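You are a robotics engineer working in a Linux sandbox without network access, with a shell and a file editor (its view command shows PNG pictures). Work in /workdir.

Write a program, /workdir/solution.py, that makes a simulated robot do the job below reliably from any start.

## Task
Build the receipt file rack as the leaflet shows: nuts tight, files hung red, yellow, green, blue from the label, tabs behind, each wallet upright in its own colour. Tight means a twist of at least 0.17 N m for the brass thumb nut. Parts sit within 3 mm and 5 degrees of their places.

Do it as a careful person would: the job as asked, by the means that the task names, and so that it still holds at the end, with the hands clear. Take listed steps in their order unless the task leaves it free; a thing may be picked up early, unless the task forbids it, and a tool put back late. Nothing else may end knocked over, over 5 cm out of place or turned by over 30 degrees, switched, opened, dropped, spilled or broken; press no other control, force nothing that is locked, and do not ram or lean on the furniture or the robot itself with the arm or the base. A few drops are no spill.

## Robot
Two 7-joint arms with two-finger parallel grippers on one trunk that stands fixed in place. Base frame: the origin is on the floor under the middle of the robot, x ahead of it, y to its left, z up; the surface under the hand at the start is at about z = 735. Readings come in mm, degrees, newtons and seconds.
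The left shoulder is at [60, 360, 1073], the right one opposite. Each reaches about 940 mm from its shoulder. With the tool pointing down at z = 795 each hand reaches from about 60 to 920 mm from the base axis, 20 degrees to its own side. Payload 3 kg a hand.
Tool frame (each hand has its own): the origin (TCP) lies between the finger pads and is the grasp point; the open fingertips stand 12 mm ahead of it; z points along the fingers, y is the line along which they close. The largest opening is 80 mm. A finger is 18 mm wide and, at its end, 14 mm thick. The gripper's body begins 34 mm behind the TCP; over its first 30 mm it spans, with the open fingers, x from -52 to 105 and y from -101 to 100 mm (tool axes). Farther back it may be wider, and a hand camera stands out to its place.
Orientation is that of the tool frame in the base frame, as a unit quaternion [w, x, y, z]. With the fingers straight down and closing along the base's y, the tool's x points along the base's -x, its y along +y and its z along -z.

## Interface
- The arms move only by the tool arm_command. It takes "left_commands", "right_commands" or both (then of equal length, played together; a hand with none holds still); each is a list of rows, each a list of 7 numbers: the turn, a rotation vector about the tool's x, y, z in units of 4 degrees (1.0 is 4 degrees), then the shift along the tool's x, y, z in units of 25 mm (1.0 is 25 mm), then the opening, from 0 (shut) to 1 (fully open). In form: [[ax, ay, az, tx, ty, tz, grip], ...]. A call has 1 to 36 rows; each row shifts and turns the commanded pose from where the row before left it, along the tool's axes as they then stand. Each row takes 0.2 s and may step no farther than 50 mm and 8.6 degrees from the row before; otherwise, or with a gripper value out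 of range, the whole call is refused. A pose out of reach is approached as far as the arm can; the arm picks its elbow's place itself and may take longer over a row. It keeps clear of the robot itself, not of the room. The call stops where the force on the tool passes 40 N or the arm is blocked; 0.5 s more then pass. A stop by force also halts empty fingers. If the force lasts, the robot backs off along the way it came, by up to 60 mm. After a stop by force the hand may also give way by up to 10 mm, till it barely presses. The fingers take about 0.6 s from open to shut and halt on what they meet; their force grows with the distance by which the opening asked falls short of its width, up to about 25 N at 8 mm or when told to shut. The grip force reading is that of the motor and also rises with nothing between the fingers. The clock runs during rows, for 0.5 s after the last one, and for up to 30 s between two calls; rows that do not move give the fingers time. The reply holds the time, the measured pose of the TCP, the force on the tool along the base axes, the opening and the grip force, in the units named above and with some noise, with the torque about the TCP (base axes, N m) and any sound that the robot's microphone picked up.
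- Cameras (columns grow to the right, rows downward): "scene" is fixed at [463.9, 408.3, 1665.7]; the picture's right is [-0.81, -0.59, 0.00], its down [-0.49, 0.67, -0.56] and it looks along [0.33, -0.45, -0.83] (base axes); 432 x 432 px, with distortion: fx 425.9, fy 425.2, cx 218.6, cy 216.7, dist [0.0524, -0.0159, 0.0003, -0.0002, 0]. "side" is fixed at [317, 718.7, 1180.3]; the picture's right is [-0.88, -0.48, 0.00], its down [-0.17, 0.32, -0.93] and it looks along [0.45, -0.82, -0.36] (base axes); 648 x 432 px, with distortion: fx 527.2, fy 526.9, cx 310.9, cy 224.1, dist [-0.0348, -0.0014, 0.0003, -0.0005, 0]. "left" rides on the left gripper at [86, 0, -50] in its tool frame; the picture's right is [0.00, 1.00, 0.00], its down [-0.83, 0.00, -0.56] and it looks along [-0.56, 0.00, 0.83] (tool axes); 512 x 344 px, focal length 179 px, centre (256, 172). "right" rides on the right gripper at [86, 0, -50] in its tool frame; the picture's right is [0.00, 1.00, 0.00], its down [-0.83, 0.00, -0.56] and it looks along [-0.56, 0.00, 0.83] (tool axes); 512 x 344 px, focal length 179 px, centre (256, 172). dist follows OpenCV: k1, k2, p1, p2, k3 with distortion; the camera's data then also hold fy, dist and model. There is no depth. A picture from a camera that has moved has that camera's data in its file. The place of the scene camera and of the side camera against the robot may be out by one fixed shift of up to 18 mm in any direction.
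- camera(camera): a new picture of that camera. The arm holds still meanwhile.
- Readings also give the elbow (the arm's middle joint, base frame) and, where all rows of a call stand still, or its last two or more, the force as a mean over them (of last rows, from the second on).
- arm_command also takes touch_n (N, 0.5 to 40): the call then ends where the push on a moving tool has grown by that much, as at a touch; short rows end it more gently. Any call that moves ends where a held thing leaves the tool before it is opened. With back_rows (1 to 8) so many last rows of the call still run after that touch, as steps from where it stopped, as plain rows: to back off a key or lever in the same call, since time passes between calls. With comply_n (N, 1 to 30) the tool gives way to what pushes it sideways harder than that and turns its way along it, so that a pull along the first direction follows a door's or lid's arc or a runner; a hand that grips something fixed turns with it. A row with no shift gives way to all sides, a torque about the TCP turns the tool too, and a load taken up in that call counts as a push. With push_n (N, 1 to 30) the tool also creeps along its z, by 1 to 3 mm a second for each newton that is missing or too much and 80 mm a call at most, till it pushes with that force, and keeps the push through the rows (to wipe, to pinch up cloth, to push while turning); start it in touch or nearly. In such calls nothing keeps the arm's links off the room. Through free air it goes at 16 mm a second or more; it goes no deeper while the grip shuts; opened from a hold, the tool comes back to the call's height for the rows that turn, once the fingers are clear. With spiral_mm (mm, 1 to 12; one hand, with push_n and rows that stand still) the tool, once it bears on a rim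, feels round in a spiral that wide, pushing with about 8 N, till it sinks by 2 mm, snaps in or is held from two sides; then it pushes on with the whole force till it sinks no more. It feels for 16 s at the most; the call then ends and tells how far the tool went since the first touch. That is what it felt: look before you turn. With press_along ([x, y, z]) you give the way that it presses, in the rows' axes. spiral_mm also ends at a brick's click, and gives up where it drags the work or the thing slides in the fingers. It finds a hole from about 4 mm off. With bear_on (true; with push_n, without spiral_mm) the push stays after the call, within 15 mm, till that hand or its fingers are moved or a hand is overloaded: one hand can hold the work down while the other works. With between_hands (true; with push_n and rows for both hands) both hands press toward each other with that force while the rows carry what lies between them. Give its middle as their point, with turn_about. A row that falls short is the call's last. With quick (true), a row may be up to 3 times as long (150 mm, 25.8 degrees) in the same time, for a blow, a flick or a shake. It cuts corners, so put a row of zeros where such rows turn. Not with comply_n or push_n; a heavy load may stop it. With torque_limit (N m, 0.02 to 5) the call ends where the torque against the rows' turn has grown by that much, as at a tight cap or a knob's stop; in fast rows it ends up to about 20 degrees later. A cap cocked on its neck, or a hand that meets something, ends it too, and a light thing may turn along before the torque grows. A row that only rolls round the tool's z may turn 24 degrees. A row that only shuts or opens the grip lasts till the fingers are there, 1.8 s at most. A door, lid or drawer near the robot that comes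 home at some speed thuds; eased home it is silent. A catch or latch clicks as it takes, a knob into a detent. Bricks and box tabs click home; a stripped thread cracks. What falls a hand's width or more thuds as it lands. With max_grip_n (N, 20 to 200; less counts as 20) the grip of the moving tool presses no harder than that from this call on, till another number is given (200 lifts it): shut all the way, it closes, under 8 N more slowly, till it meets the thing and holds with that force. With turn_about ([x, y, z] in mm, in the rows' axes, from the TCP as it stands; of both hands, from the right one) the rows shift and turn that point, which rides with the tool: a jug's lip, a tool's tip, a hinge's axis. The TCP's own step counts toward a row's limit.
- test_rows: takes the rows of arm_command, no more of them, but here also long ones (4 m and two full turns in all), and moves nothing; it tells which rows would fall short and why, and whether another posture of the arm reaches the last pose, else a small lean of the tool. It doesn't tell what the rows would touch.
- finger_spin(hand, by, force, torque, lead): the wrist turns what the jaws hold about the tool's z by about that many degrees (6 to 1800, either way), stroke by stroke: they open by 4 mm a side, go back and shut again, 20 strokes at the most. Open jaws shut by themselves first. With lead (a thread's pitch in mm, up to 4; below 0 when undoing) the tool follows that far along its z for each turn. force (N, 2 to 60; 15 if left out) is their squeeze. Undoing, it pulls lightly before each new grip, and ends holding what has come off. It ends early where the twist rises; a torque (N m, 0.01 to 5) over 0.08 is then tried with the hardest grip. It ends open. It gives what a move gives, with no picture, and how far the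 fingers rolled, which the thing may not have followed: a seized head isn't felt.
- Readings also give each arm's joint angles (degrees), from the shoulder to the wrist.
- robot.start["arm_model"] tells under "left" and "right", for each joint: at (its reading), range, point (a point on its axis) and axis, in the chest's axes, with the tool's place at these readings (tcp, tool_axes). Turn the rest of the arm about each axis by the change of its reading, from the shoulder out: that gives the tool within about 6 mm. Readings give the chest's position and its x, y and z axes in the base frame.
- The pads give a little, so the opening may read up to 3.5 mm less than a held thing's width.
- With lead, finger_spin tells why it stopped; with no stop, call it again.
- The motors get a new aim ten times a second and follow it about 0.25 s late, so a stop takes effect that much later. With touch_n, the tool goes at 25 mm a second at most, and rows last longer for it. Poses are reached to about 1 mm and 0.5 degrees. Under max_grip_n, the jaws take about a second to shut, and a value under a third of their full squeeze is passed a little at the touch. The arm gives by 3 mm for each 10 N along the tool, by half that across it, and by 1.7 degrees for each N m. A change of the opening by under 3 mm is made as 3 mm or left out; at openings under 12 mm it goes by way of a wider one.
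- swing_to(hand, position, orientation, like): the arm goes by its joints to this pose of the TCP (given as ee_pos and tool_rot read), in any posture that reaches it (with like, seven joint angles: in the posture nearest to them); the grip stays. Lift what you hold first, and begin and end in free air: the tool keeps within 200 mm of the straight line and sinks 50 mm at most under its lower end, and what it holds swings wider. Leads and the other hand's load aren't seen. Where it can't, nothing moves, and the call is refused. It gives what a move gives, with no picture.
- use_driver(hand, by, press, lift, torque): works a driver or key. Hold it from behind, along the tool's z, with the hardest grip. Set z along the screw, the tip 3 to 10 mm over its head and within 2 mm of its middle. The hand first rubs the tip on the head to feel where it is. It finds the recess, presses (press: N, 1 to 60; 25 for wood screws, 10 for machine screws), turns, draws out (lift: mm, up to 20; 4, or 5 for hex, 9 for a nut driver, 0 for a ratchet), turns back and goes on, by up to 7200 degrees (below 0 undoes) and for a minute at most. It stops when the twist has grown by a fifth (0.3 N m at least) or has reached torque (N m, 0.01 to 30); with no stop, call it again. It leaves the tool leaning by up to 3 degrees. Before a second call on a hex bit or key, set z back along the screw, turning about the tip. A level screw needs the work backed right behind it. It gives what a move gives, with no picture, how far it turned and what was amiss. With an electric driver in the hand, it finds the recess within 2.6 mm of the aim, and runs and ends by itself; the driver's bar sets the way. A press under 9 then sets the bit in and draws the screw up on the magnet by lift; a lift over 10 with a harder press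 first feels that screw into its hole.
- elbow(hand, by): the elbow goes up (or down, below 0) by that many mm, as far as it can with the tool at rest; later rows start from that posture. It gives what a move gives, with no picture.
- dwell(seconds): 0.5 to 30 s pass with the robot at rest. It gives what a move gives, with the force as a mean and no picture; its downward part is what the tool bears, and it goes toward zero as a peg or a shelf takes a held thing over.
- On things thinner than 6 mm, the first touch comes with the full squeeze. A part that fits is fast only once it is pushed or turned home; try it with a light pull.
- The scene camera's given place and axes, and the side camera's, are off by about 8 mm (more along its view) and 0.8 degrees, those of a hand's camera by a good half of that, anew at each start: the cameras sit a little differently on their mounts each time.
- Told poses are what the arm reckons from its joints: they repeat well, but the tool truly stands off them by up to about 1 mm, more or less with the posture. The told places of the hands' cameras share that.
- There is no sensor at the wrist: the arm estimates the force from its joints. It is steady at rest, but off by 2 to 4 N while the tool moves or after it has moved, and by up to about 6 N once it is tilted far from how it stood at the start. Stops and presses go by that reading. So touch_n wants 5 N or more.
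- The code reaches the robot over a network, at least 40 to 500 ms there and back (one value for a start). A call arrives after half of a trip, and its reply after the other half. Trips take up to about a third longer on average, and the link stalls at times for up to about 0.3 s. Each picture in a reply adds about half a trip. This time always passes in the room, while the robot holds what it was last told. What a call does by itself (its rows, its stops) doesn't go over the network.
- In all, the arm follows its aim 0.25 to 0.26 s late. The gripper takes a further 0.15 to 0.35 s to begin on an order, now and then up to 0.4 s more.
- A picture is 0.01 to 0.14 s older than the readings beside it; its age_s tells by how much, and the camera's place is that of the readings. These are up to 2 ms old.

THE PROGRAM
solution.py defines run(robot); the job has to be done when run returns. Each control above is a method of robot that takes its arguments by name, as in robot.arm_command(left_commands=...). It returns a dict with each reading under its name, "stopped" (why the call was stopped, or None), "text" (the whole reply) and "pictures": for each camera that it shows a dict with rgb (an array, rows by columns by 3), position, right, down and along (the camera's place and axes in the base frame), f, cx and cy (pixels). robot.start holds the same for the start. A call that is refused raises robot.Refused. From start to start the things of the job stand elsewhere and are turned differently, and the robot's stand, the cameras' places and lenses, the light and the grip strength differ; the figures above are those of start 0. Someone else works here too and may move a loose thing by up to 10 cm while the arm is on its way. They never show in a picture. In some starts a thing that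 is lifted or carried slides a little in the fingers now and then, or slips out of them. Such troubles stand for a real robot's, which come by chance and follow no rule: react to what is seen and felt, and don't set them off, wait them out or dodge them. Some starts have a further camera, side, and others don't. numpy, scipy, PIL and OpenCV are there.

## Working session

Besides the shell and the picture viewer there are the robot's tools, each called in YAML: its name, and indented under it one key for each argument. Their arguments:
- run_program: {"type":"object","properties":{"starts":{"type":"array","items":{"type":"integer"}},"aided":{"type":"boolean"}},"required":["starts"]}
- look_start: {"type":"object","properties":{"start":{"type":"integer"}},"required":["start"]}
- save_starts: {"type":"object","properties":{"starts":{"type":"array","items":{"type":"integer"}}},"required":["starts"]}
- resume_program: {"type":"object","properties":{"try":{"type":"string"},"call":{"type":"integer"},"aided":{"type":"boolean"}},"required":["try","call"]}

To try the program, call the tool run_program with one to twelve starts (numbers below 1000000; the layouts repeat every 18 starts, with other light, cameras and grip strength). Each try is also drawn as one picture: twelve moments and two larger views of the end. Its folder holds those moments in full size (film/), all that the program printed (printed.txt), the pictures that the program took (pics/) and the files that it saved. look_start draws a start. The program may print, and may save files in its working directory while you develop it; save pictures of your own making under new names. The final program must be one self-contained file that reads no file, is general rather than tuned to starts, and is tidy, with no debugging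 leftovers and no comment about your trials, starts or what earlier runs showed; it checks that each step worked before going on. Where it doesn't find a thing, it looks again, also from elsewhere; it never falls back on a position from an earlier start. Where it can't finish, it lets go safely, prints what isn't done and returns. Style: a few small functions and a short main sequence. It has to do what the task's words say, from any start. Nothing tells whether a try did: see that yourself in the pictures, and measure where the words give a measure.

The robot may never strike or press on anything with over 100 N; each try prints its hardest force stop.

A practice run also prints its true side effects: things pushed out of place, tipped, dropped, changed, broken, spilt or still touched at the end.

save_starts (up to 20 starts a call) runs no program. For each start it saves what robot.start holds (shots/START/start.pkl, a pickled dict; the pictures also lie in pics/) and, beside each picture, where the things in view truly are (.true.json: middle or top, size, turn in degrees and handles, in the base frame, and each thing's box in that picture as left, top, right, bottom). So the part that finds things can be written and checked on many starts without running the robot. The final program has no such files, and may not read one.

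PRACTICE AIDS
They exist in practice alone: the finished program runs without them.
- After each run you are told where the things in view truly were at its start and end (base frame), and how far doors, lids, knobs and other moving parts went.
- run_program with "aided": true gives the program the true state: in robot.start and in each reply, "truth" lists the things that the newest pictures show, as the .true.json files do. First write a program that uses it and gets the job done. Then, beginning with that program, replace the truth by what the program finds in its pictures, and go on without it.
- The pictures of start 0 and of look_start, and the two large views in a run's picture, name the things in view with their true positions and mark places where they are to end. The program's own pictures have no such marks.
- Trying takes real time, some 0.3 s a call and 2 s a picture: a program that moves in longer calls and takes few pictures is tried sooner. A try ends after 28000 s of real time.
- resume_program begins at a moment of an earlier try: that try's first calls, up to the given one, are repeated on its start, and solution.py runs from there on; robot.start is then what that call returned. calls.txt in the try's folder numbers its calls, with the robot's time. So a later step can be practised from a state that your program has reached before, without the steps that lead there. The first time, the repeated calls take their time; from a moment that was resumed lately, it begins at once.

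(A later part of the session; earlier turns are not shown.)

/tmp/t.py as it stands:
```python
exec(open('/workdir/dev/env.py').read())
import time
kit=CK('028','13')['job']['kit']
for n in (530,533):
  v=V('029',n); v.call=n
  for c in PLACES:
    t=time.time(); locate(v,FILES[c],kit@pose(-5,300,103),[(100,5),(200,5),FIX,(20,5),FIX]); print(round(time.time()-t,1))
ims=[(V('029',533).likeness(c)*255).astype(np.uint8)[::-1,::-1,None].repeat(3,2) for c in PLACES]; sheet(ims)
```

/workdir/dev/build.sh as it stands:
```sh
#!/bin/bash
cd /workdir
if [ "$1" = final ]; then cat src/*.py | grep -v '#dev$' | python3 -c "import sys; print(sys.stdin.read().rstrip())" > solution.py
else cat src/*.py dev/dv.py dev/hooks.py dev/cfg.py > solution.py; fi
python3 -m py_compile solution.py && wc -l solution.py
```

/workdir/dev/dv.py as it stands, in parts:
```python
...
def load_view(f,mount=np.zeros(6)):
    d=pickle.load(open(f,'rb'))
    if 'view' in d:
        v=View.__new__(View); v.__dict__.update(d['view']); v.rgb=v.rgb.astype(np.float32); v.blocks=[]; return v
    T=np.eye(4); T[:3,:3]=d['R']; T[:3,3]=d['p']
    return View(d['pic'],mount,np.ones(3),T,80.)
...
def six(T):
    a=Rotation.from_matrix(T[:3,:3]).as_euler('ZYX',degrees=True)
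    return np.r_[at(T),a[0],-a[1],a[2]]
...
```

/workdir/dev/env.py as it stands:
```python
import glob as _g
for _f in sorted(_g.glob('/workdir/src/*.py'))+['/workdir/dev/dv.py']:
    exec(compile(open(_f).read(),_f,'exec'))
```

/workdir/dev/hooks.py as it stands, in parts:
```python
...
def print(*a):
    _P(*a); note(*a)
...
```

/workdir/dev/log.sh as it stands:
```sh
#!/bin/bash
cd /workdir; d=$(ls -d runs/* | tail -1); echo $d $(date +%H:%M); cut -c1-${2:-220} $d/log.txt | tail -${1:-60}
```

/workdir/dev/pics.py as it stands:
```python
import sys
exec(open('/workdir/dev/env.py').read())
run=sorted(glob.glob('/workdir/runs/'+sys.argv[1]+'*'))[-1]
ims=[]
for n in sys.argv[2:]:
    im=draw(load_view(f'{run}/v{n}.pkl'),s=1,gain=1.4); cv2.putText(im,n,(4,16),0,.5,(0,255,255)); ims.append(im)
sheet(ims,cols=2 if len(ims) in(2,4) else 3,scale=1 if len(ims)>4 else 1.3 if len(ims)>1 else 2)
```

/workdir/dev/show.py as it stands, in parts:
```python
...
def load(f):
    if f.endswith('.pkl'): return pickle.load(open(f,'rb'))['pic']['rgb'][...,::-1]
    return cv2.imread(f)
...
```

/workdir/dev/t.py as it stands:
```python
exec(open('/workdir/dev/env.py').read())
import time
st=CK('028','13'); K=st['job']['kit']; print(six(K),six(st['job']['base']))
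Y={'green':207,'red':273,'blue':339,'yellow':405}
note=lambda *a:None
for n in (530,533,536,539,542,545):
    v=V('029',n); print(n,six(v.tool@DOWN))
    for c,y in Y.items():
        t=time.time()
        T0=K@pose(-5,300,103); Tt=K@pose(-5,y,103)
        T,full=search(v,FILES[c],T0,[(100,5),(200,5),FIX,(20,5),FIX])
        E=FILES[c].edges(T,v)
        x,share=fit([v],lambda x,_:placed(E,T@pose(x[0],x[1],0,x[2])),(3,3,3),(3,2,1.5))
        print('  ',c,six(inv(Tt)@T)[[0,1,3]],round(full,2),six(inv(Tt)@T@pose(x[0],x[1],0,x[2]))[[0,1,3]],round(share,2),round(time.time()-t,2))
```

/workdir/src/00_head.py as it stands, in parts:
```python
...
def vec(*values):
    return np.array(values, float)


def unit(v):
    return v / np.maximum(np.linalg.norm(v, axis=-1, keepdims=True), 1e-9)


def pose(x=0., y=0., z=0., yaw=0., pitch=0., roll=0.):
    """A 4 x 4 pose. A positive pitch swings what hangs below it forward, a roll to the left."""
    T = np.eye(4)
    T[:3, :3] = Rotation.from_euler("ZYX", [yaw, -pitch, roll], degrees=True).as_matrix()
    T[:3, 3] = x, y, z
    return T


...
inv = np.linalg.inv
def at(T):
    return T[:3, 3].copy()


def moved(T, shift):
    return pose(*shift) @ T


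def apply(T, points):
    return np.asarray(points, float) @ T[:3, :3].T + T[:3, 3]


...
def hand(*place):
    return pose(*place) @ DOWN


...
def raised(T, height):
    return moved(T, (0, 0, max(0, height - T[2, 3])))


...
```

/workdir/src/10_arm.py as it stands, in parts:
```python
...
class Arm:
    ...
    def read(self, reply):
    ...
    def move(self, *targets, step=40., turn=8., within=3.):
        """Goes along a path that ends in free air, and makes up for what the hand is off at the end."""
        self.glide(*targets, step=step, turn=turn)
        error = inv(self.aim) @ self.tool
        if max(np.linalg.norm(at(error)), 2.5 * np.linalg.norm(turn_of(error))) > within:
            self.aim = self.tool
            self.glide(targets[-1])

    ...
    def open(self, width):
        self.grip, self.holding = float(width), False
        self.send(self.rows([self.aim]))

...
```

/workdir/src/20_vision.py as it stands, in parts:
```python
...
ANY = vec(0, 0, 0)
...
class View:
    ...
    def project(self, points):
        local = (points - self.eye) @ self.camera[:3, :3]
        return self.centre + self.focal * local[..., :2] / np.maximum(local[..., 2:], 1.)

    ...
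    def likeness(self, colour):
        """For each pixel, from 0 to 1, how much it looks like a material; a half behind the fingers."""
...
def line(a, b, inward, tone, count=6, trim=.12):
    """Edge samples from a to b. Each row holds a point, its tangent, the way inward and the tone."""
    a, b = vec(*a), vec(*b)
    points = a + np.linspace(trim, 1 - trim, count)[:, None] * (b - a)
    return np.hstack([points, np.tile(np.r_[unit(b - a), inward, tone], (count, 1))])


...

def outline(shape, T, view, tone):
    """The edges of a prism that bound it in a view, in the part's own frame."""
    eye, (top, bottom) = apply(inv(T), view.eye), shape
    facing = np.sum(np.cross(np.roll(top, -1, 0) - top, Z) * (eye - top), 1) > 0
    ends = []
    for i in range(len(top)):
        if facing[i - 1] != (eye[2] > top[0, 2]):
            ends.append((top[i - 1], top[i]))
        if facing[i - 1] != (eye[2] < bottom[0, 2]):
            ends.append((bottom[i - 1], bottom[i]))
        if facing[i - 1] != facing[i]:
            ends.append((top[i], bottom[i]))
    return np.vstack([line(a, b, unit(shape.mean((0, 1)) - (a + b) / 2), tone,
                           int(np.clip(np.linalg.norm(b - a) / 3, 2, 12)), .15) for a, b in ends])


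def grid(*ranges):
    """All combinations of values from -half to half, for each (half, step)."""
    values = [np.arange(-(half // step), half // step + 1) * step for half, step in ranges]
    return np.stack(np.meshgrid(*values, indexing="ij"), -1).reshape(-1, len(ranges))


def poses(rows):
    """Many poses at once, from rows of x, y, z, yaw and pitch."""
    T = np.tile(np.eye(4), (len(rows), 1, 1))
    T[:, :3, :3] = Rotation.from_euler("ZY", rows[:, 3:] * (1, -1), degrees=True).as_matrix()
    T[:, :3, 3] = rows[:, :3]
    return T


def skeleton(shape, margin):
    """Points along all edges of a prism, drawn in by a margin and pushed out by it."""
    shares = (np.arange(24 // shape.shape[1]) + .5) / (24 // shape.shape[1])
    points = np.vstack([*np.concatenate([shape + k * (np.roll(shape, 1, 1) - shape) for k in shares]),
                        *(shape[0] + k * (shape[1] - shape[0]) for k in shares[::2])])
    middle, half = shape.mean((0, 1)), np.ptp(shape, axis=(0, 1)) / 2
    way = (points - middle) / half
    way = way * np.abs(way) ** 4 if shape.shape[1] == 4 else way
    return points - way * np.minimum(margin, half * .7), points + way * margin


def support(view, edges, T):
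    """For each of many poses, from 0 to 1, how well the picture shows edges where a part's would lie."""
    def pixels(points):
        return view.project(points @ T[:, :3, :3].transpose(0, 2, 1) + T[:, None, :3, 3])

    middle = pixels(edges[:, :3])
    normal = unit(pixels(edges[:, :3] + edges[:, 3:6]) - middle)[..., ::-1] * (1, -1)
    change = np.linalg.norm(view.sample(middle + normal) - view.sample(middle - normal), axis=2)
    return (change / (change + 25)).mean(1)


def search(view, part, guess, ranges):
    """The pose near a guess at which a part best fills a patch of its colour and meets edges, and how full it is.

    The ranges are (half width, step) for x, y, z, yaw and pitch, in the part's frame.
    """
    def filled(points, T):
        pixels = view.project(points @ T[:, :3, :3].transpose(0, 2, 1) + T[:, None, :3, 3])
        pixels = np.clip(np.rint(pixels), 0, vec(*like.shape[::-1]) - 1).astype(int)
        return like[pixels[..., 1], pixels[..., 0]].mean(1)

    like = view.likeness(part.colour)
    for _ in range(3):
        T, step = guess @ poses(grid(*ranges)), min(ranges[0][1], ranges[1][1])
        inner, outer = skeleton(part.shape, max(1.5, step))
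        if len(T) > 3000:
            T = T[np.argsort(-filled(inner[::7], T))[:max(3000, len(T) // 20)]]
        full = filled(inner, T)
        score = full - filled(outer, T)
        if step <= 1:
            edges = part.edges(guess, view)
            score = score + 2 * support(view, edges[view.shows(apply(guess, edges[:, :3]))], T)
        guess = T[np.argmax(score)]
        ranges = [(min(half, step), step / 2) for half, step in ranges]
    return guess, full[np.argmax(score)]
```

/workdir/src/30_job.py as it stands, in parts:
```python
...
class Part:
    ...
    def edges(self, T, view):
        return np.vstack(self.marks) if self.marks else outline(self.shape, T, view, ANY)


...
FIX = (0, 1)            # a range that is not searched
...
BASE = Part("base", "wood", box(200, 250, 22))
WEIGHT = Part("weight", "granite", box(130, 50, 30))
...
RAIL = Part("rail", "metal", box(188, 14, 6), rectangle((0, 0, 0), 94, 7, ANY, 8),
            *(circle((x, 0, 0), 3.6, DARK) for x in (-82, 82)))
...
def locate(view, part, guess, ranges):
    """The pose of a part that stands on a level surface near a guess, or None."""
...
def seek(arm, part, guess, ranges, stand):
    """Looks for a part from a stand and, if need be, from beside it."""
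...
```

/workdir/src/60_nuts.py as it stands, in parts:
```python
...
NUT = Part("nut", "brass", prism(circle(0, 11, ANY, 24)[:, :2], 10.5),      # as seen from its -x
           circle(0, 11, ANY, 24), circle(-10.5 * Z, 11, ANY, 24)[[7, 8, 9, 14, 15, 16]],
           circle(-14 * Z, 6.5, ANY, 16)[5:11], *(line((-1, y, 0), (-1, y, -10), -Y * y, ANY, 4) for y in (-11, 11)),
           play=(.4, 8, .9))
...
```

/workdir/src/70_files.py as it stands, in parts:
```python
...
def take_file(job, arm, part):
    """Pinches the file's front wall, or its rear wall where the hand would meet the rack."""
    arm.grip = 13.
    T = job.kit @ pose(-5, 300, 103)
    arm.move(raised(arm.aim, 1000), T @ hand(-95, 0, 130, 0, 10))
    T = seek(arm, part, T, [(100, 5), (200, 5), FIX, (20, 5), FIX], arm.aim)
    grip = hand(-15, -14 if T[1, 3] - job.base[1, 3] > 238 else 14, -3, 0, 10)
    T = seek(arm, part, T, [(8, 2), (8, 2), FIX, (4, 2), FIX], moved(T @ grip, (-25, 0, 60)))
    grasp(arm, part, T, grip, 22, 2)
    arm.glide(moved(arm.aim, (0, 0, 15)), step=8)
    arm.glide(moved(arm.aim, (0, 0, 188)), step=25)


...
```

```bash
cd /workdir && cp -r src /tmp/src_before_ridges && python3 - <<'EOF'
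p='src/20_vision.py'; s=open(p).read()
a=s.index('def outline(shape'); b=s.index('def grid(')
s=s[:a]+'''def ridges(shape):
    """Samples along all edges of a prism: point, tangent, and the normals of the two faces that meet."""
    (top, bottom), samples = shape, []
    sides = unit(np.cross(np.roll(top, -1, 0) - top, Z))
    for i in range(len(top)):
        for a, b, face in ((top[i - 1], top[i], Z), (bottom[i - 1], bottom[i], -Z), (top[i], bottom[i], sides[i])):
            samples.append(line(a, b, sides[i - 1], face, int(np.clip(np.linalg.norm(b - a) / 3, 2, 12)), .1))
    return np.vstack(samples)


def bounding(ridge, eye):
    """Which samples of a prism's edges lie on its outline, from each place of the eye in the prism's frame."""
    first, second = (eye @ face.T > np.sum(ridge[:, :3] * face, 1) for face in (ridge[:, 6:9], ridge[:, 9:]))
    return first != second


def outline(shape, T, view):
    """The edges that bound a prism in a view, in the prism's own frame."""
    ridge = ridges(shape)
    ridge = ridge[bounding(ridge, apply(inv(T), view.eye))]
    return np.hstack([ridge[:, :6], -ridge[:, 6:9] - ridge[:, 9:], 0 * ridge[:, :3]])


'''+s[b:]
a=s.index('def skeleton('); b=s.index('def support(')
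s=s[:a]+s[b:]
a=s.index('    def filled(points, T):'); b=s.index('        if step <= 1:')
s=s[:a]+'''    def filled(points, T):
        pixels = view.project(points @ T[:, :3, :3].transpose(0, 2, 1) + T[:, None, :3, 3])
        pixels = np.clip(np.rint(pixels), 0, vec(*like.shape[::-1]) - 1).astype(int)
        return like[pixels[..., 1], pixels[..., 0]]

    like, ridge = view.likeness(part.colour), ridges(part.shape)
    outward = np.clip(ridge[:, 6:9] + ridge[:, 9:], -1, 1)
    for _ in range(3):
        T, step = guess @ poses(grid(*ranges)), min(ranges[0][1], ranges[1][1])
        inner = ridge[:, :3] - outward * np.minimum(max(1.5, step), .35 * np.ptp(part.shape, axis=(0, 1)))
        if len(T) > 3000:
            T = T[np.argsort(-filled(inner[::11], T).mean(1))[:max(3000, len(T) // 20)]]
        full, rim = filled(inner, T).mean(1), bounding(ridge, inv(T)[:, :3] @ np.r_[view.eye, 1])
        score = full - np.average(filled(ridge[:, :3] + outward * max(1.5, step), T), 1, rim + 1e-6)
'''+s[b:]
open(p,'w').write(s)
p='src/30_job.py'; s=open(p).read()
s=s.replace("outline(self.shape, T, view, ANY)","outline(self.shape, T, view)")
open(p,'w').write(s)
EOF
python3 dev/t.py; grep -h "locate" runs/0*/log.txt | awk '{print $3}' | sort | uniq -c
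```

```text
[800.68  13.51 766.     0.1   -0.     0.  ] [772.86  12.59 765.91  -0.4   -0.     0.  ]
530 [699.8  286.8  995.77   0.03  10.1   -0.35]
   green [ 2.5  -0.75 -1.25] 0.82 [ 1.22  0.03 -0.15] 0.68 0.14
   red [ 0.  -0.5 -0. ] 0.81 [0.76 0.54 0.07] 0.63 0.12
   blue [0.   1.   1.25] 0.85 [0.74 0.99 0.07] 0.79 0.12
   yellow [ 0.6  11.3   8.75] 0.69 [ 0.75 13.95  9.63] 0.46 0.11
533 [740.2  352.6  926.07  -0.1   15.06  -0.1 ]
   green [0.  3.  2.5] 0.51 [0.29 2.26 1.82] 0.54 0.11
   red [-0.11 -0.5  -0.  ] 0.88 [ 0.34  0.38 -0.21] 0.85 0.11
   blue [-1.25  1.   -0.  ] 0.85 [0.47 1.06 0.14] 0.75 0.11
   yellow [-1.25  0.05  1.25] 0.86 [0.44 0.8  0.28] 0.72 0.11
536 [795.3  352.4  915.77   0.23  12.17  -0.02]
   green [ 10.73 -82.44  -8.75] 0.5 [  9.63 -81.18  -8.84] 0.31 0.11
   red [ 1.25  0.75 -1.25] 0.83 [-0.27  0.76 -0.33] 0.86 0.11
   blue [-37.5    1.11  -0.  ] 0.8 [-37.38   0.73   0.1 ] 0.97 0.11
   yellow [ 5.05 -1.25  1.25] 0.86 [ 4.86 -0.47  1.84] 0.38 0.11
539 [660.3  352.6  896.07   0.04  34.8   -0.13]
   green [  0.   -17.   -13.75] 0.57 [ -1.63 -17.18 -13.22] 0.35 0.11
   red [-1.25  0.75 -1.25] 0.85 [ 0.9   0.07 -0.22] 0.72 0.11
   blue [ 0.  1. -0.] 0.83 [0.66 1.18 0.3 ] 0.72 0.11
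   yellow [0.   1.25 1.25] 0.83 [1.6  0.87 0.16] 0.77 0.11
542 [794.2  383.7  955.97 -59.83  19.95   0.19]
   green [ 2.38  5.72 -0.  ] 0.23 [ 3.16  9.43 -0.15] 0.41 0.11
   red [ 0.45  2.84 -2.5 ] 0.3 [ 0.58 -0.63 -0.28] 0.37 0.11
   blue [-14.82 -42.43  -0.  ] 0.57 [-15.32 -39.13   1.01] 0.43 0.12
   yellow [ 2.06 -0.02  0.  ] 0.73 [ 1.23  0.37 -0.31] 0.67 0.12
545 [794.8  253.9  966.07  60.08  19.85  -0.18]
   green [ 2.5  0.5 -0. ] 0.73 [3.3  0.8  0.37] 0.57 0.11
   red [-14.92  18.14 -13.75] 0.46 [-16.4   18.65 -15.73] 0.43 0.11
   blue [ 58.75 116.    -0.  ] 0.51 [ 55.87 109.51   0.17] 0.53 0.11
   yellow [ 7.5   6.78 11.25] 0.25 [ 7.96  8.02 11.12] 0.19 0.12
      5 base
      7 granite
     20 nut
     15 rail
     10 weight
      2 wood
```

```bash
cd /workdir && cat > dev/t_loc.py <<'EOF'
exec(open('/workdir/dev/env.py').read())
import re
note=lambda *a:None
rng=np.random.default_rng(0)
P={'base':(BASE,[(150, 10), (200, 10), FIX, (30, 6), FIX]),'weight':(WEIGHT,[(110, 5), (110, 5), FIX, (90, 9), FIX]),'rail':(RAIL,[(30, 3), (21, 3), FIX, (12, 3), FIX]),'nut':(NUT,[(20, 4), (20, 4), FIX, FIX, FIX])}
for run in sorted(glob.glob('/workdir/runs/0*')):
    if not os.path.exists(run+'/log.txt'): continue
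    for l in open(run+'/log.txt'):
        m=re.match(r'\[\d+\] locate (\w+) (\d+) \[(.*)\] (\S+) (\S+)',l)
        if not m or m[1] not in P: continue
        part,ranges=P[m[1]]; x=np.array(m[3].split(),float); T0=pose(*x)
        v=load_view(f'{run}/v{m[2]}.pkl'); out=[]
        for k in range(3):
            d=rng.uniform(-.6,.6,5)*[r[0] for r in ranges]
            if m[1]=='rail': d[3]*=.5
            T,full=search(v,part,T0@pose(*d),ranges)
            T=locate(v,part,T0@pose(*d),ranges)
            out.append((None if T is None else six(inv(T0)@T)[[0,1,3]].round(1).tolist(),round(full,2)))
        print(run[-12:],m[1],m[2],m[4],m[5],out)
EOF
python3 dev/t_loc.py
```

```text
s/012_start2 base 7 0.7 0.55 [([-0.0, 44.0, 0.1], np.float32(0.82)), ([0.3, 43.9, -0.1], np.float32(0.81)), ([0.2, 43.9, -0.0], np.float32(0.81))]
s/012_start8 base 7 0.86 0.69 [([-0.2, 0.1, 0.1], np.float32(0.88)), ([-0.1, 0.1, 0.1], np.float32(0.87)), ([-0.0, 0.1, 0.1], np.float32(0.87))]
s/012_start8 weight 58 0.95 0.9 [([-0.0, 0.1, 0.1], np.float32(0.99)), ([-0.0, -0.0, -0.0], np.float32(0.95)), ([-0.1, 0.1, 0.1], np.float32(0.92))]
s/012_start8 weight 62 1.0 0.91 [([-0.0, -0.0, 0.1], np.float32(1.0)), ([-0.0, -0.1, 0.1], np.float32(1.0)), ([-0.0, -0.0, 0.1], np.float32(1.0))]
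s/013_start2 base 7 0.95 0.9 [([0.3, -0.1, -0.1], np.float32(0.95)), ([0.2, -0.1, -0.1], np.float32(0.95)), ([0.2, -0.1, -0.1], np.float32(0.93))]
s/013_start2 weight 57 0.96 0.99 [([0.1, 0.0, 0.4], np.float32(0.96)), ([0.1, 0.0, 0.4], np.float32(0.99)), ([0.1, 0.0, 0.4], np.float32(0.98))]
s/013_start2 weight 61 1.0 0.99 [([-0.0, 0.1, -0.2], np.float32(1.0)), ([-0.0, 0.1, -0.2], np.float32(1.0)), ([-0.0, 0.1, -0.2], np.float32(1.0))]
s/013_start2 weight 71 1.0 0.84 [([0.0, -0.0, 0.1], np.float32(1.0)), ([0.0, -0.0, 0.1], np.float32(0.99)), ([0.0, -0.0, 0.2], np.float32(0.99))]
s/013_start8 base 7 0.95 0.98 [([0.2, -0.0, 0.1], np.float32(0.92)), ([0.3, -0.0, 0.0], np.float32(0.95)), ([0.1, -0.0, 0.1], np.float32(0.93))]
s/013_start8 weight 61 0.95 0.94 [([-0.0, 0.2, 0.2], np.float32(0.95)), ([0.0, 0.0, 0.0], np.float32(0.98)), ([-0.0, 0.2, 0.2], np.float32(0.97))]
s/013_start8 weight 65 1.0 0.94 [([0.0, 0.1, 0.1], np.float32(1.0)), ([0.0, 0.1, 0.1], np.float32(1.0)), ([0.0, 0.1, 0.1], np.float32(1.0))]
s/014_start3 base 7 0.89 0.81 [([-0.4, -0.2, -0.0], np.float32(0.93)), ([-0.4, -0.1, 0.0], np.float32(0.91)), ([-0.4, -0.2, -0.0], np.float32(0.92))]
s/014_start3 weight 59 0.97 0.99 [([0.0, -0.1, 0.3], np.float32(0.98)), ([-0.0, -0.0, 0.2], np.float32(0.98)), ([0.0, -0.1, 0.3], np.float32(0.98))]
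s/014_start3 weight 63 1.0 0.97 [([-0.0, -0.0, -0.1], np.float32(1.0)), ([0.0, -0.0, -0.1], np.float32(1.0)), ([0.0, -0.0, -0.1], np.float32(1.0))]
s/014_start3 weight 73 0.93 0.99 [([0.0, -0.0, 0.0], np.float32(0.91)), ([0.0, 0.0, 0.0], np.float32(0.92)), ([0.0, 0.0, 0.0], np.float32(0.91))]
s/017_start3 rail 197 1.0 1.0 [([0.0, 0.0, -0.0], np.float32(1.0)), ([0.0, 0.0, -0.0], np.float32(1.0)), ([0.0, 0.0, -0.0], np.float32(1.0))]
s/018_start3 rail 196 0.97 1.0 [([0.0, -0.0, -0.0], np.float32(1.0)), ([-0.0, -0.0, -0.0], np.float32(1.0)), ([0.0, -0.0, -0.0], np.float32(1.0))]
s/019_start3 rail 196 0.97 1.0 [([-0.0, -0.0, -0.0], np.float32(1.0)), ([-0.0, 0.0, -0.0], np.float32(1.0)), ([0.0, -0.0, -0.0], np.float32(1.0))]
s/019_start3 rail 217 1.0 1.0 [([-0.0, -0.0, 0.0], np.float32(1.0)), ([-0.0, -0.0, -0.0], np.float32(1.0)), ([-0.0, -0.0, -0.0], np.float32(1.0))]
s/019_start3 rail 227 1.0 1.0 [([0.0, -0.0, 0.0], np.float32(1.0)), ([0.0, -0.0, 0.0], np.float32(1.0)), ([0.0, -0.0, 0.0], np.float32(1.0))]
s/020_start3 rail 196 0.97 1.0 [([0.0, -0.0, -0.0], np.float32(1.0)), ([-0.0, -0.0, -0.0], np.float32(1.0)), ([0.0, -0.0, -0.0], np.float32(1.0))]
s/020_start3 rail 214 1.0 1.0 [([0.0, -0.0, 0.0], np.float32(1.0)), ([0.0, -0.0, 0.0], np.float32(1.0)), ([0.0, -0.0, 0.0], np.float32(1.0))]
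s/020_start3 rail 231 1.0 1.0 [([-0.0, -0.0, -0.0], np.float32(1.0)), ([-0.0, -0.0, -0.0], np.float32(1.0)), ([-0.0, -0.0, -0.0], np.float32(1.0))]
s/020_start3 rail 248 1.0 0.98 [([0.0, 0.0, 0.0], np.float32(1.0)), ([0.0, 0.0, -0.0], np.float32(1.0)), ([0.0, 0.0, -0.0], np.float32(1.0))]
s/020_start3 rail 265 1.0 0.98 [([0.0, -0.0, 0.0], np.float32(1.0)), ([0.0, -0.0, 0.0], np.float32(1.0)), ([0.0, -0.0, 0.0], np.float32(1.0))]
s/020_start3 rail 282 1.0 1.0 [([-0.0, -0.0, 0.0], np.float32(1.0)), ([-0.0, -0.0, 0.0], np.float32(1.0)), ([-0.0, -0.0, 0.0], np.float32(1.0))]
s/020_start3 rail 299 1.0 1.0 [([0.0, -0.0, 0.0], np.float32(1.0)), ([0.0, -0.0, 0.0], np.float32(1.0)), ([0.0, -0.0, 0.0], np.float32(1.0))]
s/020_start3 rail 316 1.0 1.0 [([-0.0, -0.0, -0.0], np.float32(1.0)), ([-0.0, -0.0, -0.0], np.float32(1.0)), ([-0.0, -0.0, -0.0], np.float32(1.0))]
s/020_start3 rail 333 1.0 1.0 [([-0.0, -0.0, 0.0], np.float32(1.0)), ([-0.0, -0.0, 0.0], np.float32(1.0)), ([-0.0, -0.0, 0.0], np.float32(1.0))]
s/020_start3 rail 350 1.0 1.0 [([0.0, -0.0, -0.0], np.float32(1.0)), ([0.0, -0.0, -0.0], np.float32(1.0)), ([0.0, -0.0, -0.0], np.float32(1.0))]
s/021_start3 nut 246 0.96 0.85 [([-1.0, -0.0, -0.2], np.float32(0.97)), ([-1.0, -0.0, -0.2], np.float32(0.97)), ([-1.0, -0.0, -0.2], np.float32(0.99))]
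s/021_start3 nut 249 0.97 0.62 [([-0.2, -0.0, -0.1], np.float32(0.98)), ([-0.2, -0.0, -0.1], np.float32(0.96)), ([-0.2, -0.0, -0.1], np.float32(0.98))]
s/022_start3 nut 247 0.99 0.83 [([-0.4, 0.0, -0.0], np.float32(0.97)), ([-0.4, 0.0, -0.0], np.float32(0.96)), ([-0.4, 0.0, -0.0], np.float32(0.96))]
s/022_start3 nut 250 0.95 0.96 [([-0.1, -0.1, -0.0], np.float32(0.97)), ([-0.1, -0.1, -0.0], np.float32(0.99)), ([-0.1, -0.1, -0.0], np.float32(0.97))]
s/025_start3 nut 248 0.93 0.89 [([-0.4, -0.1, -0.2], np.float32(0.96)), ([-0.4, -0.1, -0.2], np.float32(0.95)), ([-0.4, -0.1, -0.2], np.float32(0.97))]
s/025_start3 nut 251 0.97 0.96 [([-0.2, -0.1, -0.0], np.float32(0.98)), ([-0.2, -0.1, -0.0], np.float32(0.98)), ([-0.2, -0.1, -0.0], np.float32(0.98))]
s/026_start3 nut 248 0.97 0.86 [([-0.0, 0.0, -0.2], np.float32(0.97)), ([-0.0, 0.0, -0.2], np.float32(0.97)), ([-0.0, 0.0, -0.2], np.float32(0.98))]
s/026_start3 nut 251 0.97 0.8 [([-0.0, -0.0, 0.0], np.float32(0.97)), ([0.0, -0.0, 0.0], np.float32(0.97)), ([0.0, 0.0, 0.0], np.float32(0.97))]
s/026_start3 nut 331 0.97 0.84 [([-0.0, 0.0, -0.3], np.float32(0.97)), ([-0.0, 0.0, -0.3], np.float32(0.95)), ([-0.0, 0.0, -0.3], np.float32(0.98))]
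s/026_start3 nut 335 0.94 0.8 [([-0.0, 0.0, -0.0], np.float32(0.96)), ([0.0, 0.0, -0.0], np.float32(0.96)), ([0.0, 0.0, -0.0], np.float32(0.94))]
s/028_start3 nut 331 0.98 0.82 [([-0.0, 0.0, -0.3], np.float32(0.97)), ([-0.0, 0.0, -0.3], np.float32(0.96)), ([-0.0, 0.0, -0.3], np.float32(0.98))]
s/028_start3 nut 334 0.92 0.84 [([0.0, 0.0, -0.1], np.float32(0.91)), ([-0.0, 0.0, -0.1], np.float32(0.91)), ([0.0, -0.0, -0.1], np.float32(0.9))]
s/028_start3 nut 385 0.96 0.82 [([0.0, 0.0, 0.5], np.float32(0.98)), ([0.0, 0.0, 0.5], np.float32(1.0)), ([0.0, 0.0, 0.5], np.float32(0.99))]
s/028_start3 nut 388 0.99 0.93 [([-0.0, -0.0, 0.0], np.float32(1.0)), ([-0.0, -0.0, 0.0], np.float32(0.99)), ([-0.0, -0.0, 0.0], np.float32(1.0))]
s/028_start3 nut 400 1.0 0.82 [([0.0, 0.0, -0.0], np.float32(1.0)), ([-0.0, 0.0, -0.0], np.float32(1.0)), ([0.0, 0.0, -0.0], np.float32(1.0))]
s/028_start3 nut 403 0.98 0.89 [([-0.0, 0.0, 0.0], np.float32(0.98)), ([0.0, 0.0, 0.0], np.float32(0.97)), ([0.0, -0.0, 0.0], np.float32(0.97))]
s/028_start3 nut 462 1.0 0.7 [([-0.0, -0.0, -0.6], np.float32(1.0)), ([-0.1, -0.0, -0.5], np.float32(0.99)), ([-0.0, -0.0, -0.6], np.float32(1.0))]
s/028_start3 nut 465 0.97 0.95 [([-0.0, 0.0, -0.0], np.float32(0.99)), ([-0.0, 0.0, -0.0], np.float32(0.99)), ([0.0, 0.0, -0.0], np.float32(0.98))]
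s/028_start3 nut 476 0.99 0.8 [([0.0, -0.0, 0.0], np.float32(1.0)), ([0.0, 0.0, 0.0], np.float32(0.99)), ([0.0, -0.0, 0.0], np.float32(0.99))]
s/028_start3 nut 479 0.97 0.84 [([0.0, 0.0, 0.0], np.float32(0.98)), ([0.0, -0.0, 0.0], np.float32(0.97)), ([-0.0, 0.0, 0.0], np.float32(0.98))]
```

```bash
cd /workdir && python3 - <<'EOF'
p='src/70_files.py'; s=open(p).read()
s=s.replace("""    T = seek(arm, part, T, [(100, 5), (200, 5), FIX, (20, 5), FIX], arm.aim)
""","""    T = seek(arm, part, T, [(100, 5), (200, 5), FIX, (20, 5), FIX], arm.aim)
    T = seek(arm, part, T, [(30, 3), (30, 3), FIX, (21, 3), FIX], pose(*at(T)) @ hand(-60, 0, 70, 0, 15))
""").replace("""    T = seek(arm, part, T, [(8, 2), (8, 2), FIX, (4, 2), FIX], moved(T @ grip, (-25, 0, 60)))
""","""    arm.move(raised(T @ grip, arm.aim[2, 3]))
""")
open(p,'w').write(s)
EOF
cat > dev/cfg.py <<'EOF'
RESUME='028_start3/ck_13'; FIRST='blue file'
EOF
dev/build.sh dev
```

```text
1150 solution.py
```

resume_program:
  try: "028_start3"
  call: 526
  aided: true

```text
start 3: the program ran to its end; ended at 1228 s after 59 calls; force stops 0; side effects: fr file green is still touched; picture: runs/030_start3/film.png
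truly, at the start (base frame, mm): granite weight middle [672.0, -371.0, 759.0], turned -108.0 degrees; square post middle [720.0, -168.0, 826.0], turned -90.0 degrees; square post middle [775.0, -168.0, 826.0], turned -90.0 degrees; square post middle [830.0, -168.0, 826.0], turned -90.0 degrees; square post middle [885.0, -168.0, 826.0], turned -90.0 degrees; file rail middle [610.0, 14.0, 755.0], turned -90.0 degrees; file rail middle [657.0, 14.0, 755.0], turned -90.0 degrees; red receipt file middle [795.0, 287.0, 817.0], turned 0.0 degrees; red paper wallet middle [810.0, -283.0, 812.0], turned 0.0 degrees; yellow receipt file middle [795.0, 419.0, 817.0], turned 0.0 degrees; yellow paper wallet middle [810.0, -387.0, 812.0], turned 0.0 degrees; green receipt file middle [795.0, 221.0, 817.0], turned 0.0 degrees; green paper wallet middle [810.0, -231.0, 812.0], turned 0.0 degrees; blue receipt file middle [795.0, 353.0, 817.0], turned 0.0 degrees; blue paper wallet middle [810.0, -335.0, 812.0], turned 0.0 degrees; brass thumb nut middle [630.0, 379.0, 751.0], turned -90.0 degrees
truly, at the end (base frame, mm): granite weight middle [802.0, 13.0, 765.0], turned -90.0 degrees; square post middle [855.0, 119.0, 832.0], turned -93.0 degrees; square post middle [690.0, 119.0, 832.0], turned -93.0 degrees; square post middle [690.0, -93.0, 832.0], turned -93.0 degrees; square post middle [854.0, -93.0, 832.0], turned -92.0 degrees; file rail middle [772.0, -93.0, 905.0], turned -179.0 degrees; file rail middle [772.0, 119.0, 905.0], turned 0.0 degrees; red receipt file middle [795.0, 287.0, 817.0], turned 0.0 degrees; red paper wallet middle [810.0, -283.0, 812.0], turned 0.0 degrees; yellow receipt file middle [795.0, 419.0, 817.0], turned 0.0 degrees; yellow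 paper wallet middle [810.0, -387.0, 812.0], turned 0.0 degrees; green receipt file middle [730.0, 25.0, 1020.0], turned -85.0 degrees; green paper wallet middle [810.0, -231.0, 812.0], turned 0.0 degrees; blue receipt file middle [824.0, 19.0, 866.0], turned -90.0 degrees; blue paper wallet middle [810.0, -335.0, 812.0], turned 0.0 degrees; brass thumb nut middle [854.0, -93.0, 915.0], turned -56.0 degrees
FAILED Trouble('the left arm cannot reach that far')
```

```bash
cd /workdir && dev/log.sh 70 200
```

```text
runs/030_start3 22:53
[530] base 530 [772.81  13.29 765.91  -0.1 ] 1.0
[534] locate blue file 534 [795.86 353.34 869.     0.05] 0.8 0.74
[537] locate blue file 537 [795.46 352.56 869.    -0.24] 0.85 0.71
[540]   l 5 touch_n=6 at [780.1  338.4  865.97] err [-0.3  -0.23 -0.04] [ 0.1 -0.2 -0. ] f [ 2.  -0.2 -0.7] t [0.05 0.26 0.03] w 13.4 
[546] sight blue file 546 [ 2.28  0.74 -4.34  0.05 -4.78  0.22] 0.58 0.66
[548]   l 28 touch_n=5 at [712.1   30.9  929.87] err [-1.02  0.2  -0.01] [-0.  -0.1 -0.2] f [ 1.  -1.1 -0.7] t [ 0.17  0.17 -0.08] w 1.4 
[550] sight blue file 550 [ 9.75  0.23  6.57  0.05  9.05 -0.38] 0.63 0.57
[553]   l 6 touch_n=5 at [712.6   41.   914.17] err [-0.35 -0.19  3.1 ] [-0.2 -0.1  0. ] f [-0.4 -4.1  5.6] t [-0.61  0.1  -0.14] w 1.4 
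[553] hang [-45.34  -0.2  150.75 -89.98   0.18   0.11]
[559] file 559 [-43.99   3.28 149.   -89.37  -0.09   0.19] 0.89 0.49
[561]   l 27 touch_n=8 at [794.3   11.8  914.07] err [-0.72 -1.45  0.17] [ 0.2  0.2 -0.2] f [1.2 1.  0.4] t [-0.16  0.15 -0.15] w 79.7 
[565] file 565 [ 52.49   5.47 149.   -89.33   0.35   0.28] 0.87 0.56
[566] == checkpoint 14 call 566 t 1202.5
[569] base 569 [772.59  13.16 765.9   -0.06] 1.0
[573] locate green file 573 [795.94 220.53 869.    -0.02] 0.76 0.69
[576] locate green file 576 [795.3  221.44 869.     0.22] 0.86 0.67
[580]   l 5 touch_n=6 at [780.6  235.7  865.17] err [ 0.4   0.29 -0.83] [ 0.2  0.  -0.3] f [0.7 0.1 0. ] t [-0.1   0.13 -0.08] w 13.2 
[584]    TEXT left hand out of reach, approached as far as the arm can: row 16 (row 16: joint 1 at its end (1 is at the shoulder); short by 12.0 mm and 5.0 degrees)
[584]  set_file(job, colour)) for colour in PLACES)]
                                                    ~~~~~~~~^^^^^^^^^^^^^
  File "solution.py", line 1015, in set_file
    hang_file(job, arm, x)
    ~~~~~~~~~^^^^^^^^^^^^^
  File "solution.py", line 972, in hang_file
    arm.move(above(157), step=25, turn=6)
    ~~~~~~~~^^^^^^^^^^^^^^^^^^^^^^^^^^^^^
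  File "solution.py", line 160, in move
    self.glide(*targets, step=step, turn=turn)
    ~~~~~~~~~~^^^^^^^^^^^^^^^^^^^^^^^^^^^^^^^^
  File "solution.py", line 155, in glide
    if self.send(self.rows(targets, step, turn)):
       ~~~~~~~~~^^^^^^^^^^^^^^^^^^^^^^^^^^^^^^^^
  File "solution.py", line 1109, in _logged
    try: return _send(self,rows,**o)
                ~~~~~^^^^^^^^^^^^^^^
  File "solution.py", line 148, in send
    raise Trouble(f"the {self.name} arm cannot reach that far")
<run_path>.Trouble: the left arm cannot reach that far

[584] FAILED Trouble('the left arm cannot reach that far')
[585] == checkpoint end call 585 t 1228.2
```

```bash
cd /workdir && python3 dev/pics.py 030 546 550 559 565 && tail -22 runs/030*/elbow.txt | cut -c1-170; python3 - <<'EOF'
import pickle
s=pickle.load(open('/workdir/shots/3/start.pkl','rb'))
for k in s['arm_model']['left']: print(k, s['arm_model']['left'][k])
EOF
```

```text
560 l [690.  13. 914.  -0.  30.   0.] elbow [ 363.  417. 1182.] j [ 154.  -66. -106.  101.  -99.   63.   80.]
561 l [794.  12. 914.  -0.  30.   0.] elbow [ 384.  370. 1110.] j [ 164.  -80. -101.   75. -105.   67.   64.]
562 l [783.  12. 914.  -0.  30.   0.] elbow [ 383.  380. 1115.] j [ 162.  -80. -101.   79. -105.   68.   66.]
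563 l [803.  11. 980.  -0.  33.   0.] elbow [ 380.  367. 1138.] j [ 164.  -76.  -98.   74. -103.   69.   63.]
564 l [804.  12. 980.  -0.  33.   0.] elbow [ 380.  367. 1138.] j [ 164.  -76.  -98.   74. -103.   69.   63.]
566 r [ 480. -351. 1040.    0.   -0.    1.] elbow [  31. -381. 1398.] j [ 12. -20. -10. 145.  -4.  55.   4.]
567 l [683.  13. 995.  -0.  15.   0.] elbow [ 370.  414. 1161.] j [155. -74. -89.  92. -88.  84.  67.]
568 l [682.  12. 995.  -0.  15.   0.] elbow [ 370.  414. 1161.] j [155. -74. -89.  91. -88.  84.  67.]
570 l [ 701.  312. 1000.    0.   10.    0.] elbow [ 278.  590. 1153.] j [118. -77. -83. 106. -83.  86.  46.]
571 l [ 700.  312. 1000.    0.   10.   -0.] elbow [ 278.  590. 1153.] j [118. -77. -83. 106. -83.  86.  46.]
572 l [ 700.  312. 1000.    0.   10.   -0.] elbow [ 278.  590. 1153.] j [118. -77. -83. 106. -83.  86.  46.]
574 l [735. 220. 939.  -0.  15.   0.] elbow [ 328.  538. 1130.] j [132. -79. -91. 100. -92.  78.  53.]
575 l [736. 220. 940.  -0.  15.   0.] elbow [ 327.  539. 1130.] j [131. -79. -91. 100. -92.  78.  53.]
577 l [780. 234. 939.   0.  10.   0.] elbow [ 350.  503. 1121.] j [139. -81. -91.  85. -88.  83.  45.]
578 l [780. 234. 889.   0.  10.   0.] elbow [ 351.  505. 1102.] j [139. -83. -95.  86. -90.  79.  46.]
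579 l [780. 236. 887.  -0.  10.   0.] elbow [ 351.  506. 1101.] j [139. -84. -95.  86. -90.  78.  45.]
580 l [781. 236. 865.  -0.  10.   0.] elbow [ 352.  505. 1092.] j [139. -85. -97.  86. -91.  77.  45.]
581 l [781. 236. 865.  -0.  10.   0.] elbow [ 352.  505. 1092.] j [139. -85. -97.  86. -91.  77.  45.]
582 l [780. 235. 880.  -0.  10.   0.] elbow [ 351.  505. 1100.] j [139. -84. -96.  86. -90.  78.  45.]
583 l [ 780.  236. 1068.   -0.   10.    0.] elbow [ 345.  481. 1176.] j [142. -72. -84.  78. -81.  92.  41.]
584 l [ 743.   40. 1068.  -85.   10.   -0.] elbow [ 368.  363. 1182.] j [164. -69. -92.  62. -64.  90. -38.]
585 r [ 480. -351. 1039.    0.   -0.    1.] elbow [  31. -381. 1398.] j [ 12. -20. -10. 145.  -4.  55.   4.]
at [28.89, -7.01, 4.82, 127.62, 0.72, 59.35, 33.3]
range [[-164.0, 164.0], [-99.0, 99.0], [-164.0, 164.0], [6.0, 174.0], [-164.0, 164.0], [-33.0, 179.0], [-209.0, 119.0]]
point [[60.0, 360.0, 0.0], [60.0, 360.0, 0.0], [26.2, 378.6, 313.6], [94.3, 333.1, 323.7], [405.0, 127.7, 199.0], [405.0, 127.7, 199.0], [478.5, 79.3, 92.0]]
axis [[0.0, 0.0, -1.0], [0.4832, 0.8755, 0.0], [0.1069, -0.059, -0.9925], [0.5545, 0.8322, 0.0102], [-0.719, 0.4728, 0.5095], [0.5492, 0.8357, -0.0005], [0.0, 0.0006, 1.0]]
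slides [False, False, False, False, False, False, False]
tcp [478.5, 79.2, -8.0]
tool_axes [[-1.0, 0.0002, 0.0], [0.0002, 1.0, -0.0006], [0.0, -0.0006, -1.0]]
```

View /workdir/v/a.png

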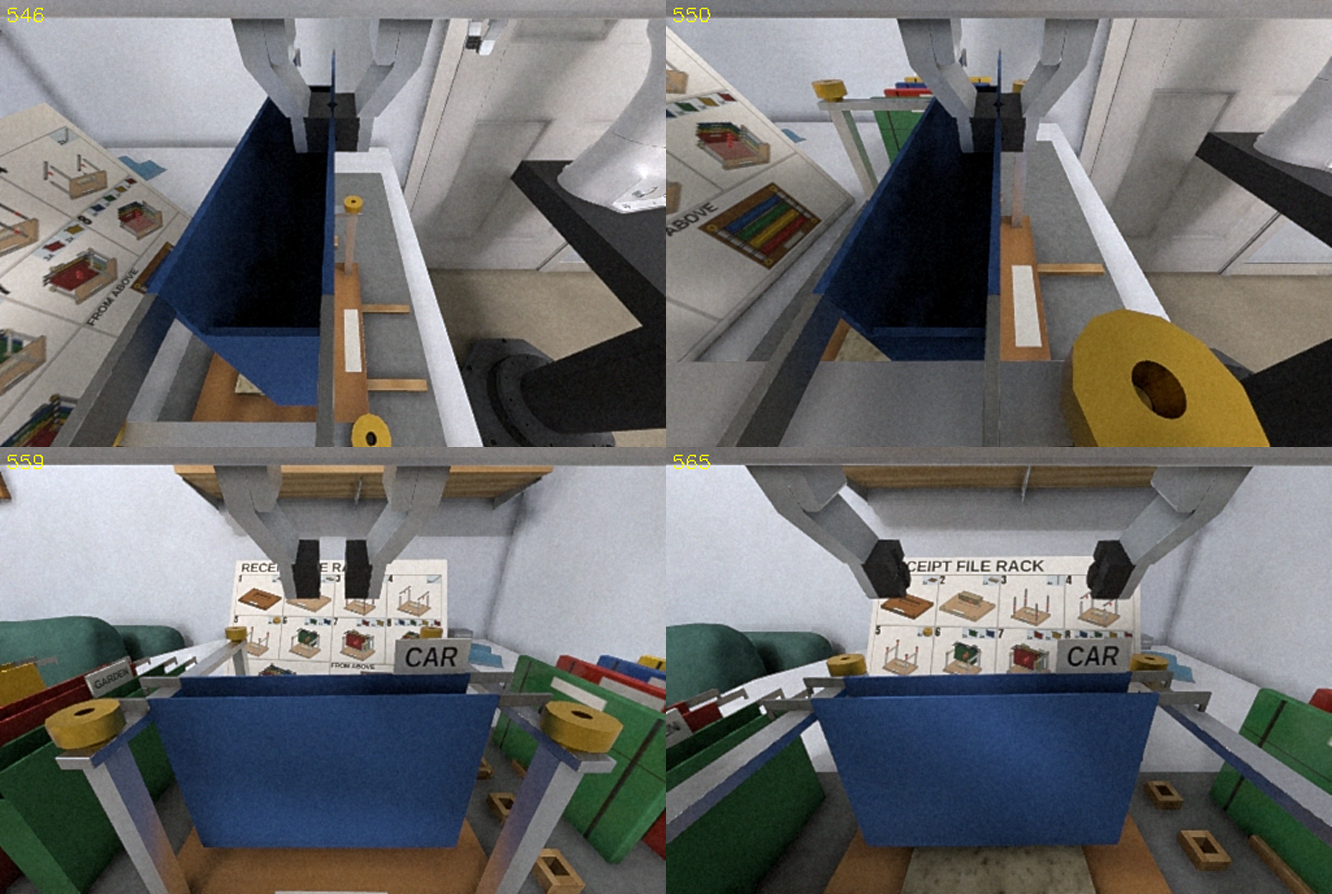

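```bash
cd /workdir && for r in 014_start3 016_start3 019_start3 026_start3 028_start3 030_start3; do echo $r; awk 'NR%14==1' runs/$r/elbow.txt | cut -c1-130 | head -12; done
```

```text
014_start3
1 r [ 481. -350. 1040.    0.    0.    0.] elbow [  30. -361. 1398.] j [  1. -20.  -0. 145.   0.  55.   1.]
21 l [711.  32. 861.  -0.  10.   0.] elbow [ 308.  246. 1253.] j [ 23.  42.   5.  91. -12.  39.  35.]
41 r [711.  -6. 861.   0.  10.   0.] elbow [ 320. -253. 1240.] j [ 18.  45.  13.  87. -20.  42.  41.]
58 r [ 561. -316. 1000.    0.    0.   -0.] elbow [ 127. -352. 1393.] j [ -3.  -3.   8. 133.   0.  50.   5.]
75 r [ 613. -379.  772.   75.   22.   -0.] elbow [ 285. -462. 1287.] j [ -34.   36.   28.  126.   18.   20. -102.]
90 r [798.  13. 808.  -0.  20.   0.] elbow [ 325. -178. 1130.] j [ 39.  66. -17.  61.   8.  37.  28.]
106 r [691. 119. 905.   0.  28.  -0.] elbow [ 237. -132. 1225.] j [ 59.  49. -26.  83.  -1.  31.  46.]
016_start3
94 r [ 685. -168.  950.   -0.   28.    1.] elbow [ 217. -262. 1342.] j [ 43.  21. -26. 123.  -1.  12.  22.]
110 r [692. 119. 892.   0.  27.  -0.] elbow [ 241. -130. 1218.] j [ 59.  50. -25.  82.   0.  30.  45.]
126 l [855. 120. 911.   0.  28.   0.] elbow [ 348.  284. 1206.] j [ 13.  51.   6.  73. -24.  31.  34.]
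141 r [ 776. -168.  885.    0.   28.   -0.] elbow [ 288. -219. 1259.] j [ 39.  42. -25. 101.  21.  14.   4.]
156 r [ 796. -169.  895.   -1.   28.    0.] elbow [ 296. -221. 1251.] j [ 38.  43. -25.  96.  20.  18.   6.]
172 r [682. -94. 939.  -0.  28.   0.] elbow [ 206. -199. 1317.] j [ 61.  29. -38. 117.  12.  15.  20.]
188 r [855. -94. 894.   0.  28.  -0.] elbow [ 327. -205. 1179.] j [ 37.  58. -25.  70.  17.  31.  14.]
205 r [611.  14. 868.  90.  -0.   0.] elbow [ 256. -208. 1285.] j [ 40.  35.  -6. 100.   5.  46. -59.]
019_start3
193 r [611.  12. 971.  90.  -0.   0.] elbow [ 231. -235. 1322.] j [ 38.  26.  -4.  98.   2.  56. -57.]
209 r [774. -94. 910.   0.   0.   0.] elbow [ 324. -226. 1212.] j [ 32.  51. -17.  67.  15.  64.  14.]
224 l [641.  14. 976. -90.   0.  -0.] elbow [ 269.  283. 1312.] j [ 12.  29.  22.  94. -12.  59. -52.]
240 l [772. 118. 910.   0.  -0.   0.] elbow [ 334.  273. 1228.] j [17. 47.  3. 72. -2. 62. 20.]
026_start3
244 l [589. 302. 954.   0.   0.  -0.] elbow [ 176.  347. 1378.] j [  6.   6.  -0. 130.   0.  44.   6.]
261 l [855. 119. 930.  31.  25.   0.] elbow [ 337.  225. 1180.] j [ 31.  57. -19.  59.  -5.  50.  56.]
277 l [855. 119. 930.  43.  25.  -0.] elbow [ 344.  222. 1155.] j [ 31.  62. -21.  50.  -5.  59.  68.]
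294 l [855. 119. 930.  39.  25.  -0.] elbow [ 340.  222. 1167.] j [ 32.  60. -21.  54.  -5.  55.  64.]
308 l [855. 119. 925.  43.  25.   0.] elbow [ 344.  221. 1153.] j [ 32.  62. -21.  50.  -5.  59.  68.]
322 l [855. 119. 925. -17.  25.   0.] elbow [ 345.  282. 1213.] j [14. 50.  3. 72. -4. 33.  2.]
339 l [626. 273. 959.  -0.  25.   0.] elbow [ 175.  325. 1377.] j [ 34.   7. -25. 138.  -5.  11.  14.]
357 l [689. 118. 926.  70.  -0.   0.] elbow [ 265.  245. 1300.] j [ 35.  32. -16.  97.  11.  53.  84.]
372 l [690. 118. 922.   9.  -0.   0.] elbow [ 274.  265. 1301.] j [26. 31. -6. 97.  4. 52. 28.]
386 l [691. 118. 925.  24.   0.  -0.] elbow [ 271.  258. 1301.] j [ 29.  31. -10.  97.   6.  52.  42.]
028_start3
328 l [590. 303. 958.  -0.  -0.   0.] elbow [ 174.  343. 1379.] j [ 14.   6.  -8. 129.   1.  45.   5.]
345 l [690. 119. 930. -21.  25.  -0.] elbow [ 247.  281. 1329.] j [ 24.  24.  -3. 118.   4.  14.  -3.]
361 l [690. 120. 926.  69.  -0.  -0.] elbow [ 258.  227. 1297.] j [ 42.  33. -25.  97.  17.  53.  80.]
376 l [690. 119. 924.  40.   0.  -0.] elbow [ 262.  236. 1298.] j [ 38.  33. -20.  97.  14.  53.  53.]
392 l [630.  14. 771.   0.  25.  -0.] elbow [ 206.  101. 1208.] j [ 69.  53. -33. 109.  45.  10.   8.]
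408 r [629.  12. 960.   0.  25.  -0.] elbow [ 192. -208. 1330.] j [ 59.  24. -26. 112. -10.  26.  45.]
424 r [853. -95. 927.  78.  25.  -0.] elbow [ 374. -302. 1141.] j [  5.  64.  20.  46.   5.  61. -68.]
440 r [853. -94. 924.  79.  25.  -0.] elbow [ 375. -303. 1140.] j [  5.  64.  21.  46.   4.  60. -68.]
455 r [853. -94. 924.  39.  25.  -0.] elbow [ 351. -285. 1200.] j [ 12.  52.   8.  68.   5.  36. -26.]
471 l [631.  14. 760.  -0.  25.   0.] elbow [ 379.  413. 1122.] j [ 157.  -74. -117.  104. -109.   58.   90.]
488 r [689. -93. 935.  71.  25.  -0.] elbow [ 281. -346. 1313.] j [ -7.  30.  30. 109.  12.  30. -63.]
503 r [690. -93. 926. 113.  -0.   0.] elbow [ 296. -303. 1292.] j [  7.  34.  19.  94. -13.  55. -82.]
030_start3
527 r [ 480. -351. 1040.    0.    0.    1.] elbow [  30. -381. 1398.] j [ 12. -20. -10. 145.  -3.  55.   4.]
544 l [ 713.   29. 1069.  -90.   10.    0.] elbow [ 367.  384. 1183.] j [160. -70. -88.  71. -66.  90. -37.]
561 l [794.  12. 914.  -0.  30.   0.] elbow [ 384.  370. 1110.] j [ 164.  -80. -101.   75. -105.   67.   64.]
579 l [780. 236. 887.  -0.  10.   0.] elbow [ 351.  506. 1101.] j [139. -84. -95.  86. -90.  78.  45.]
```

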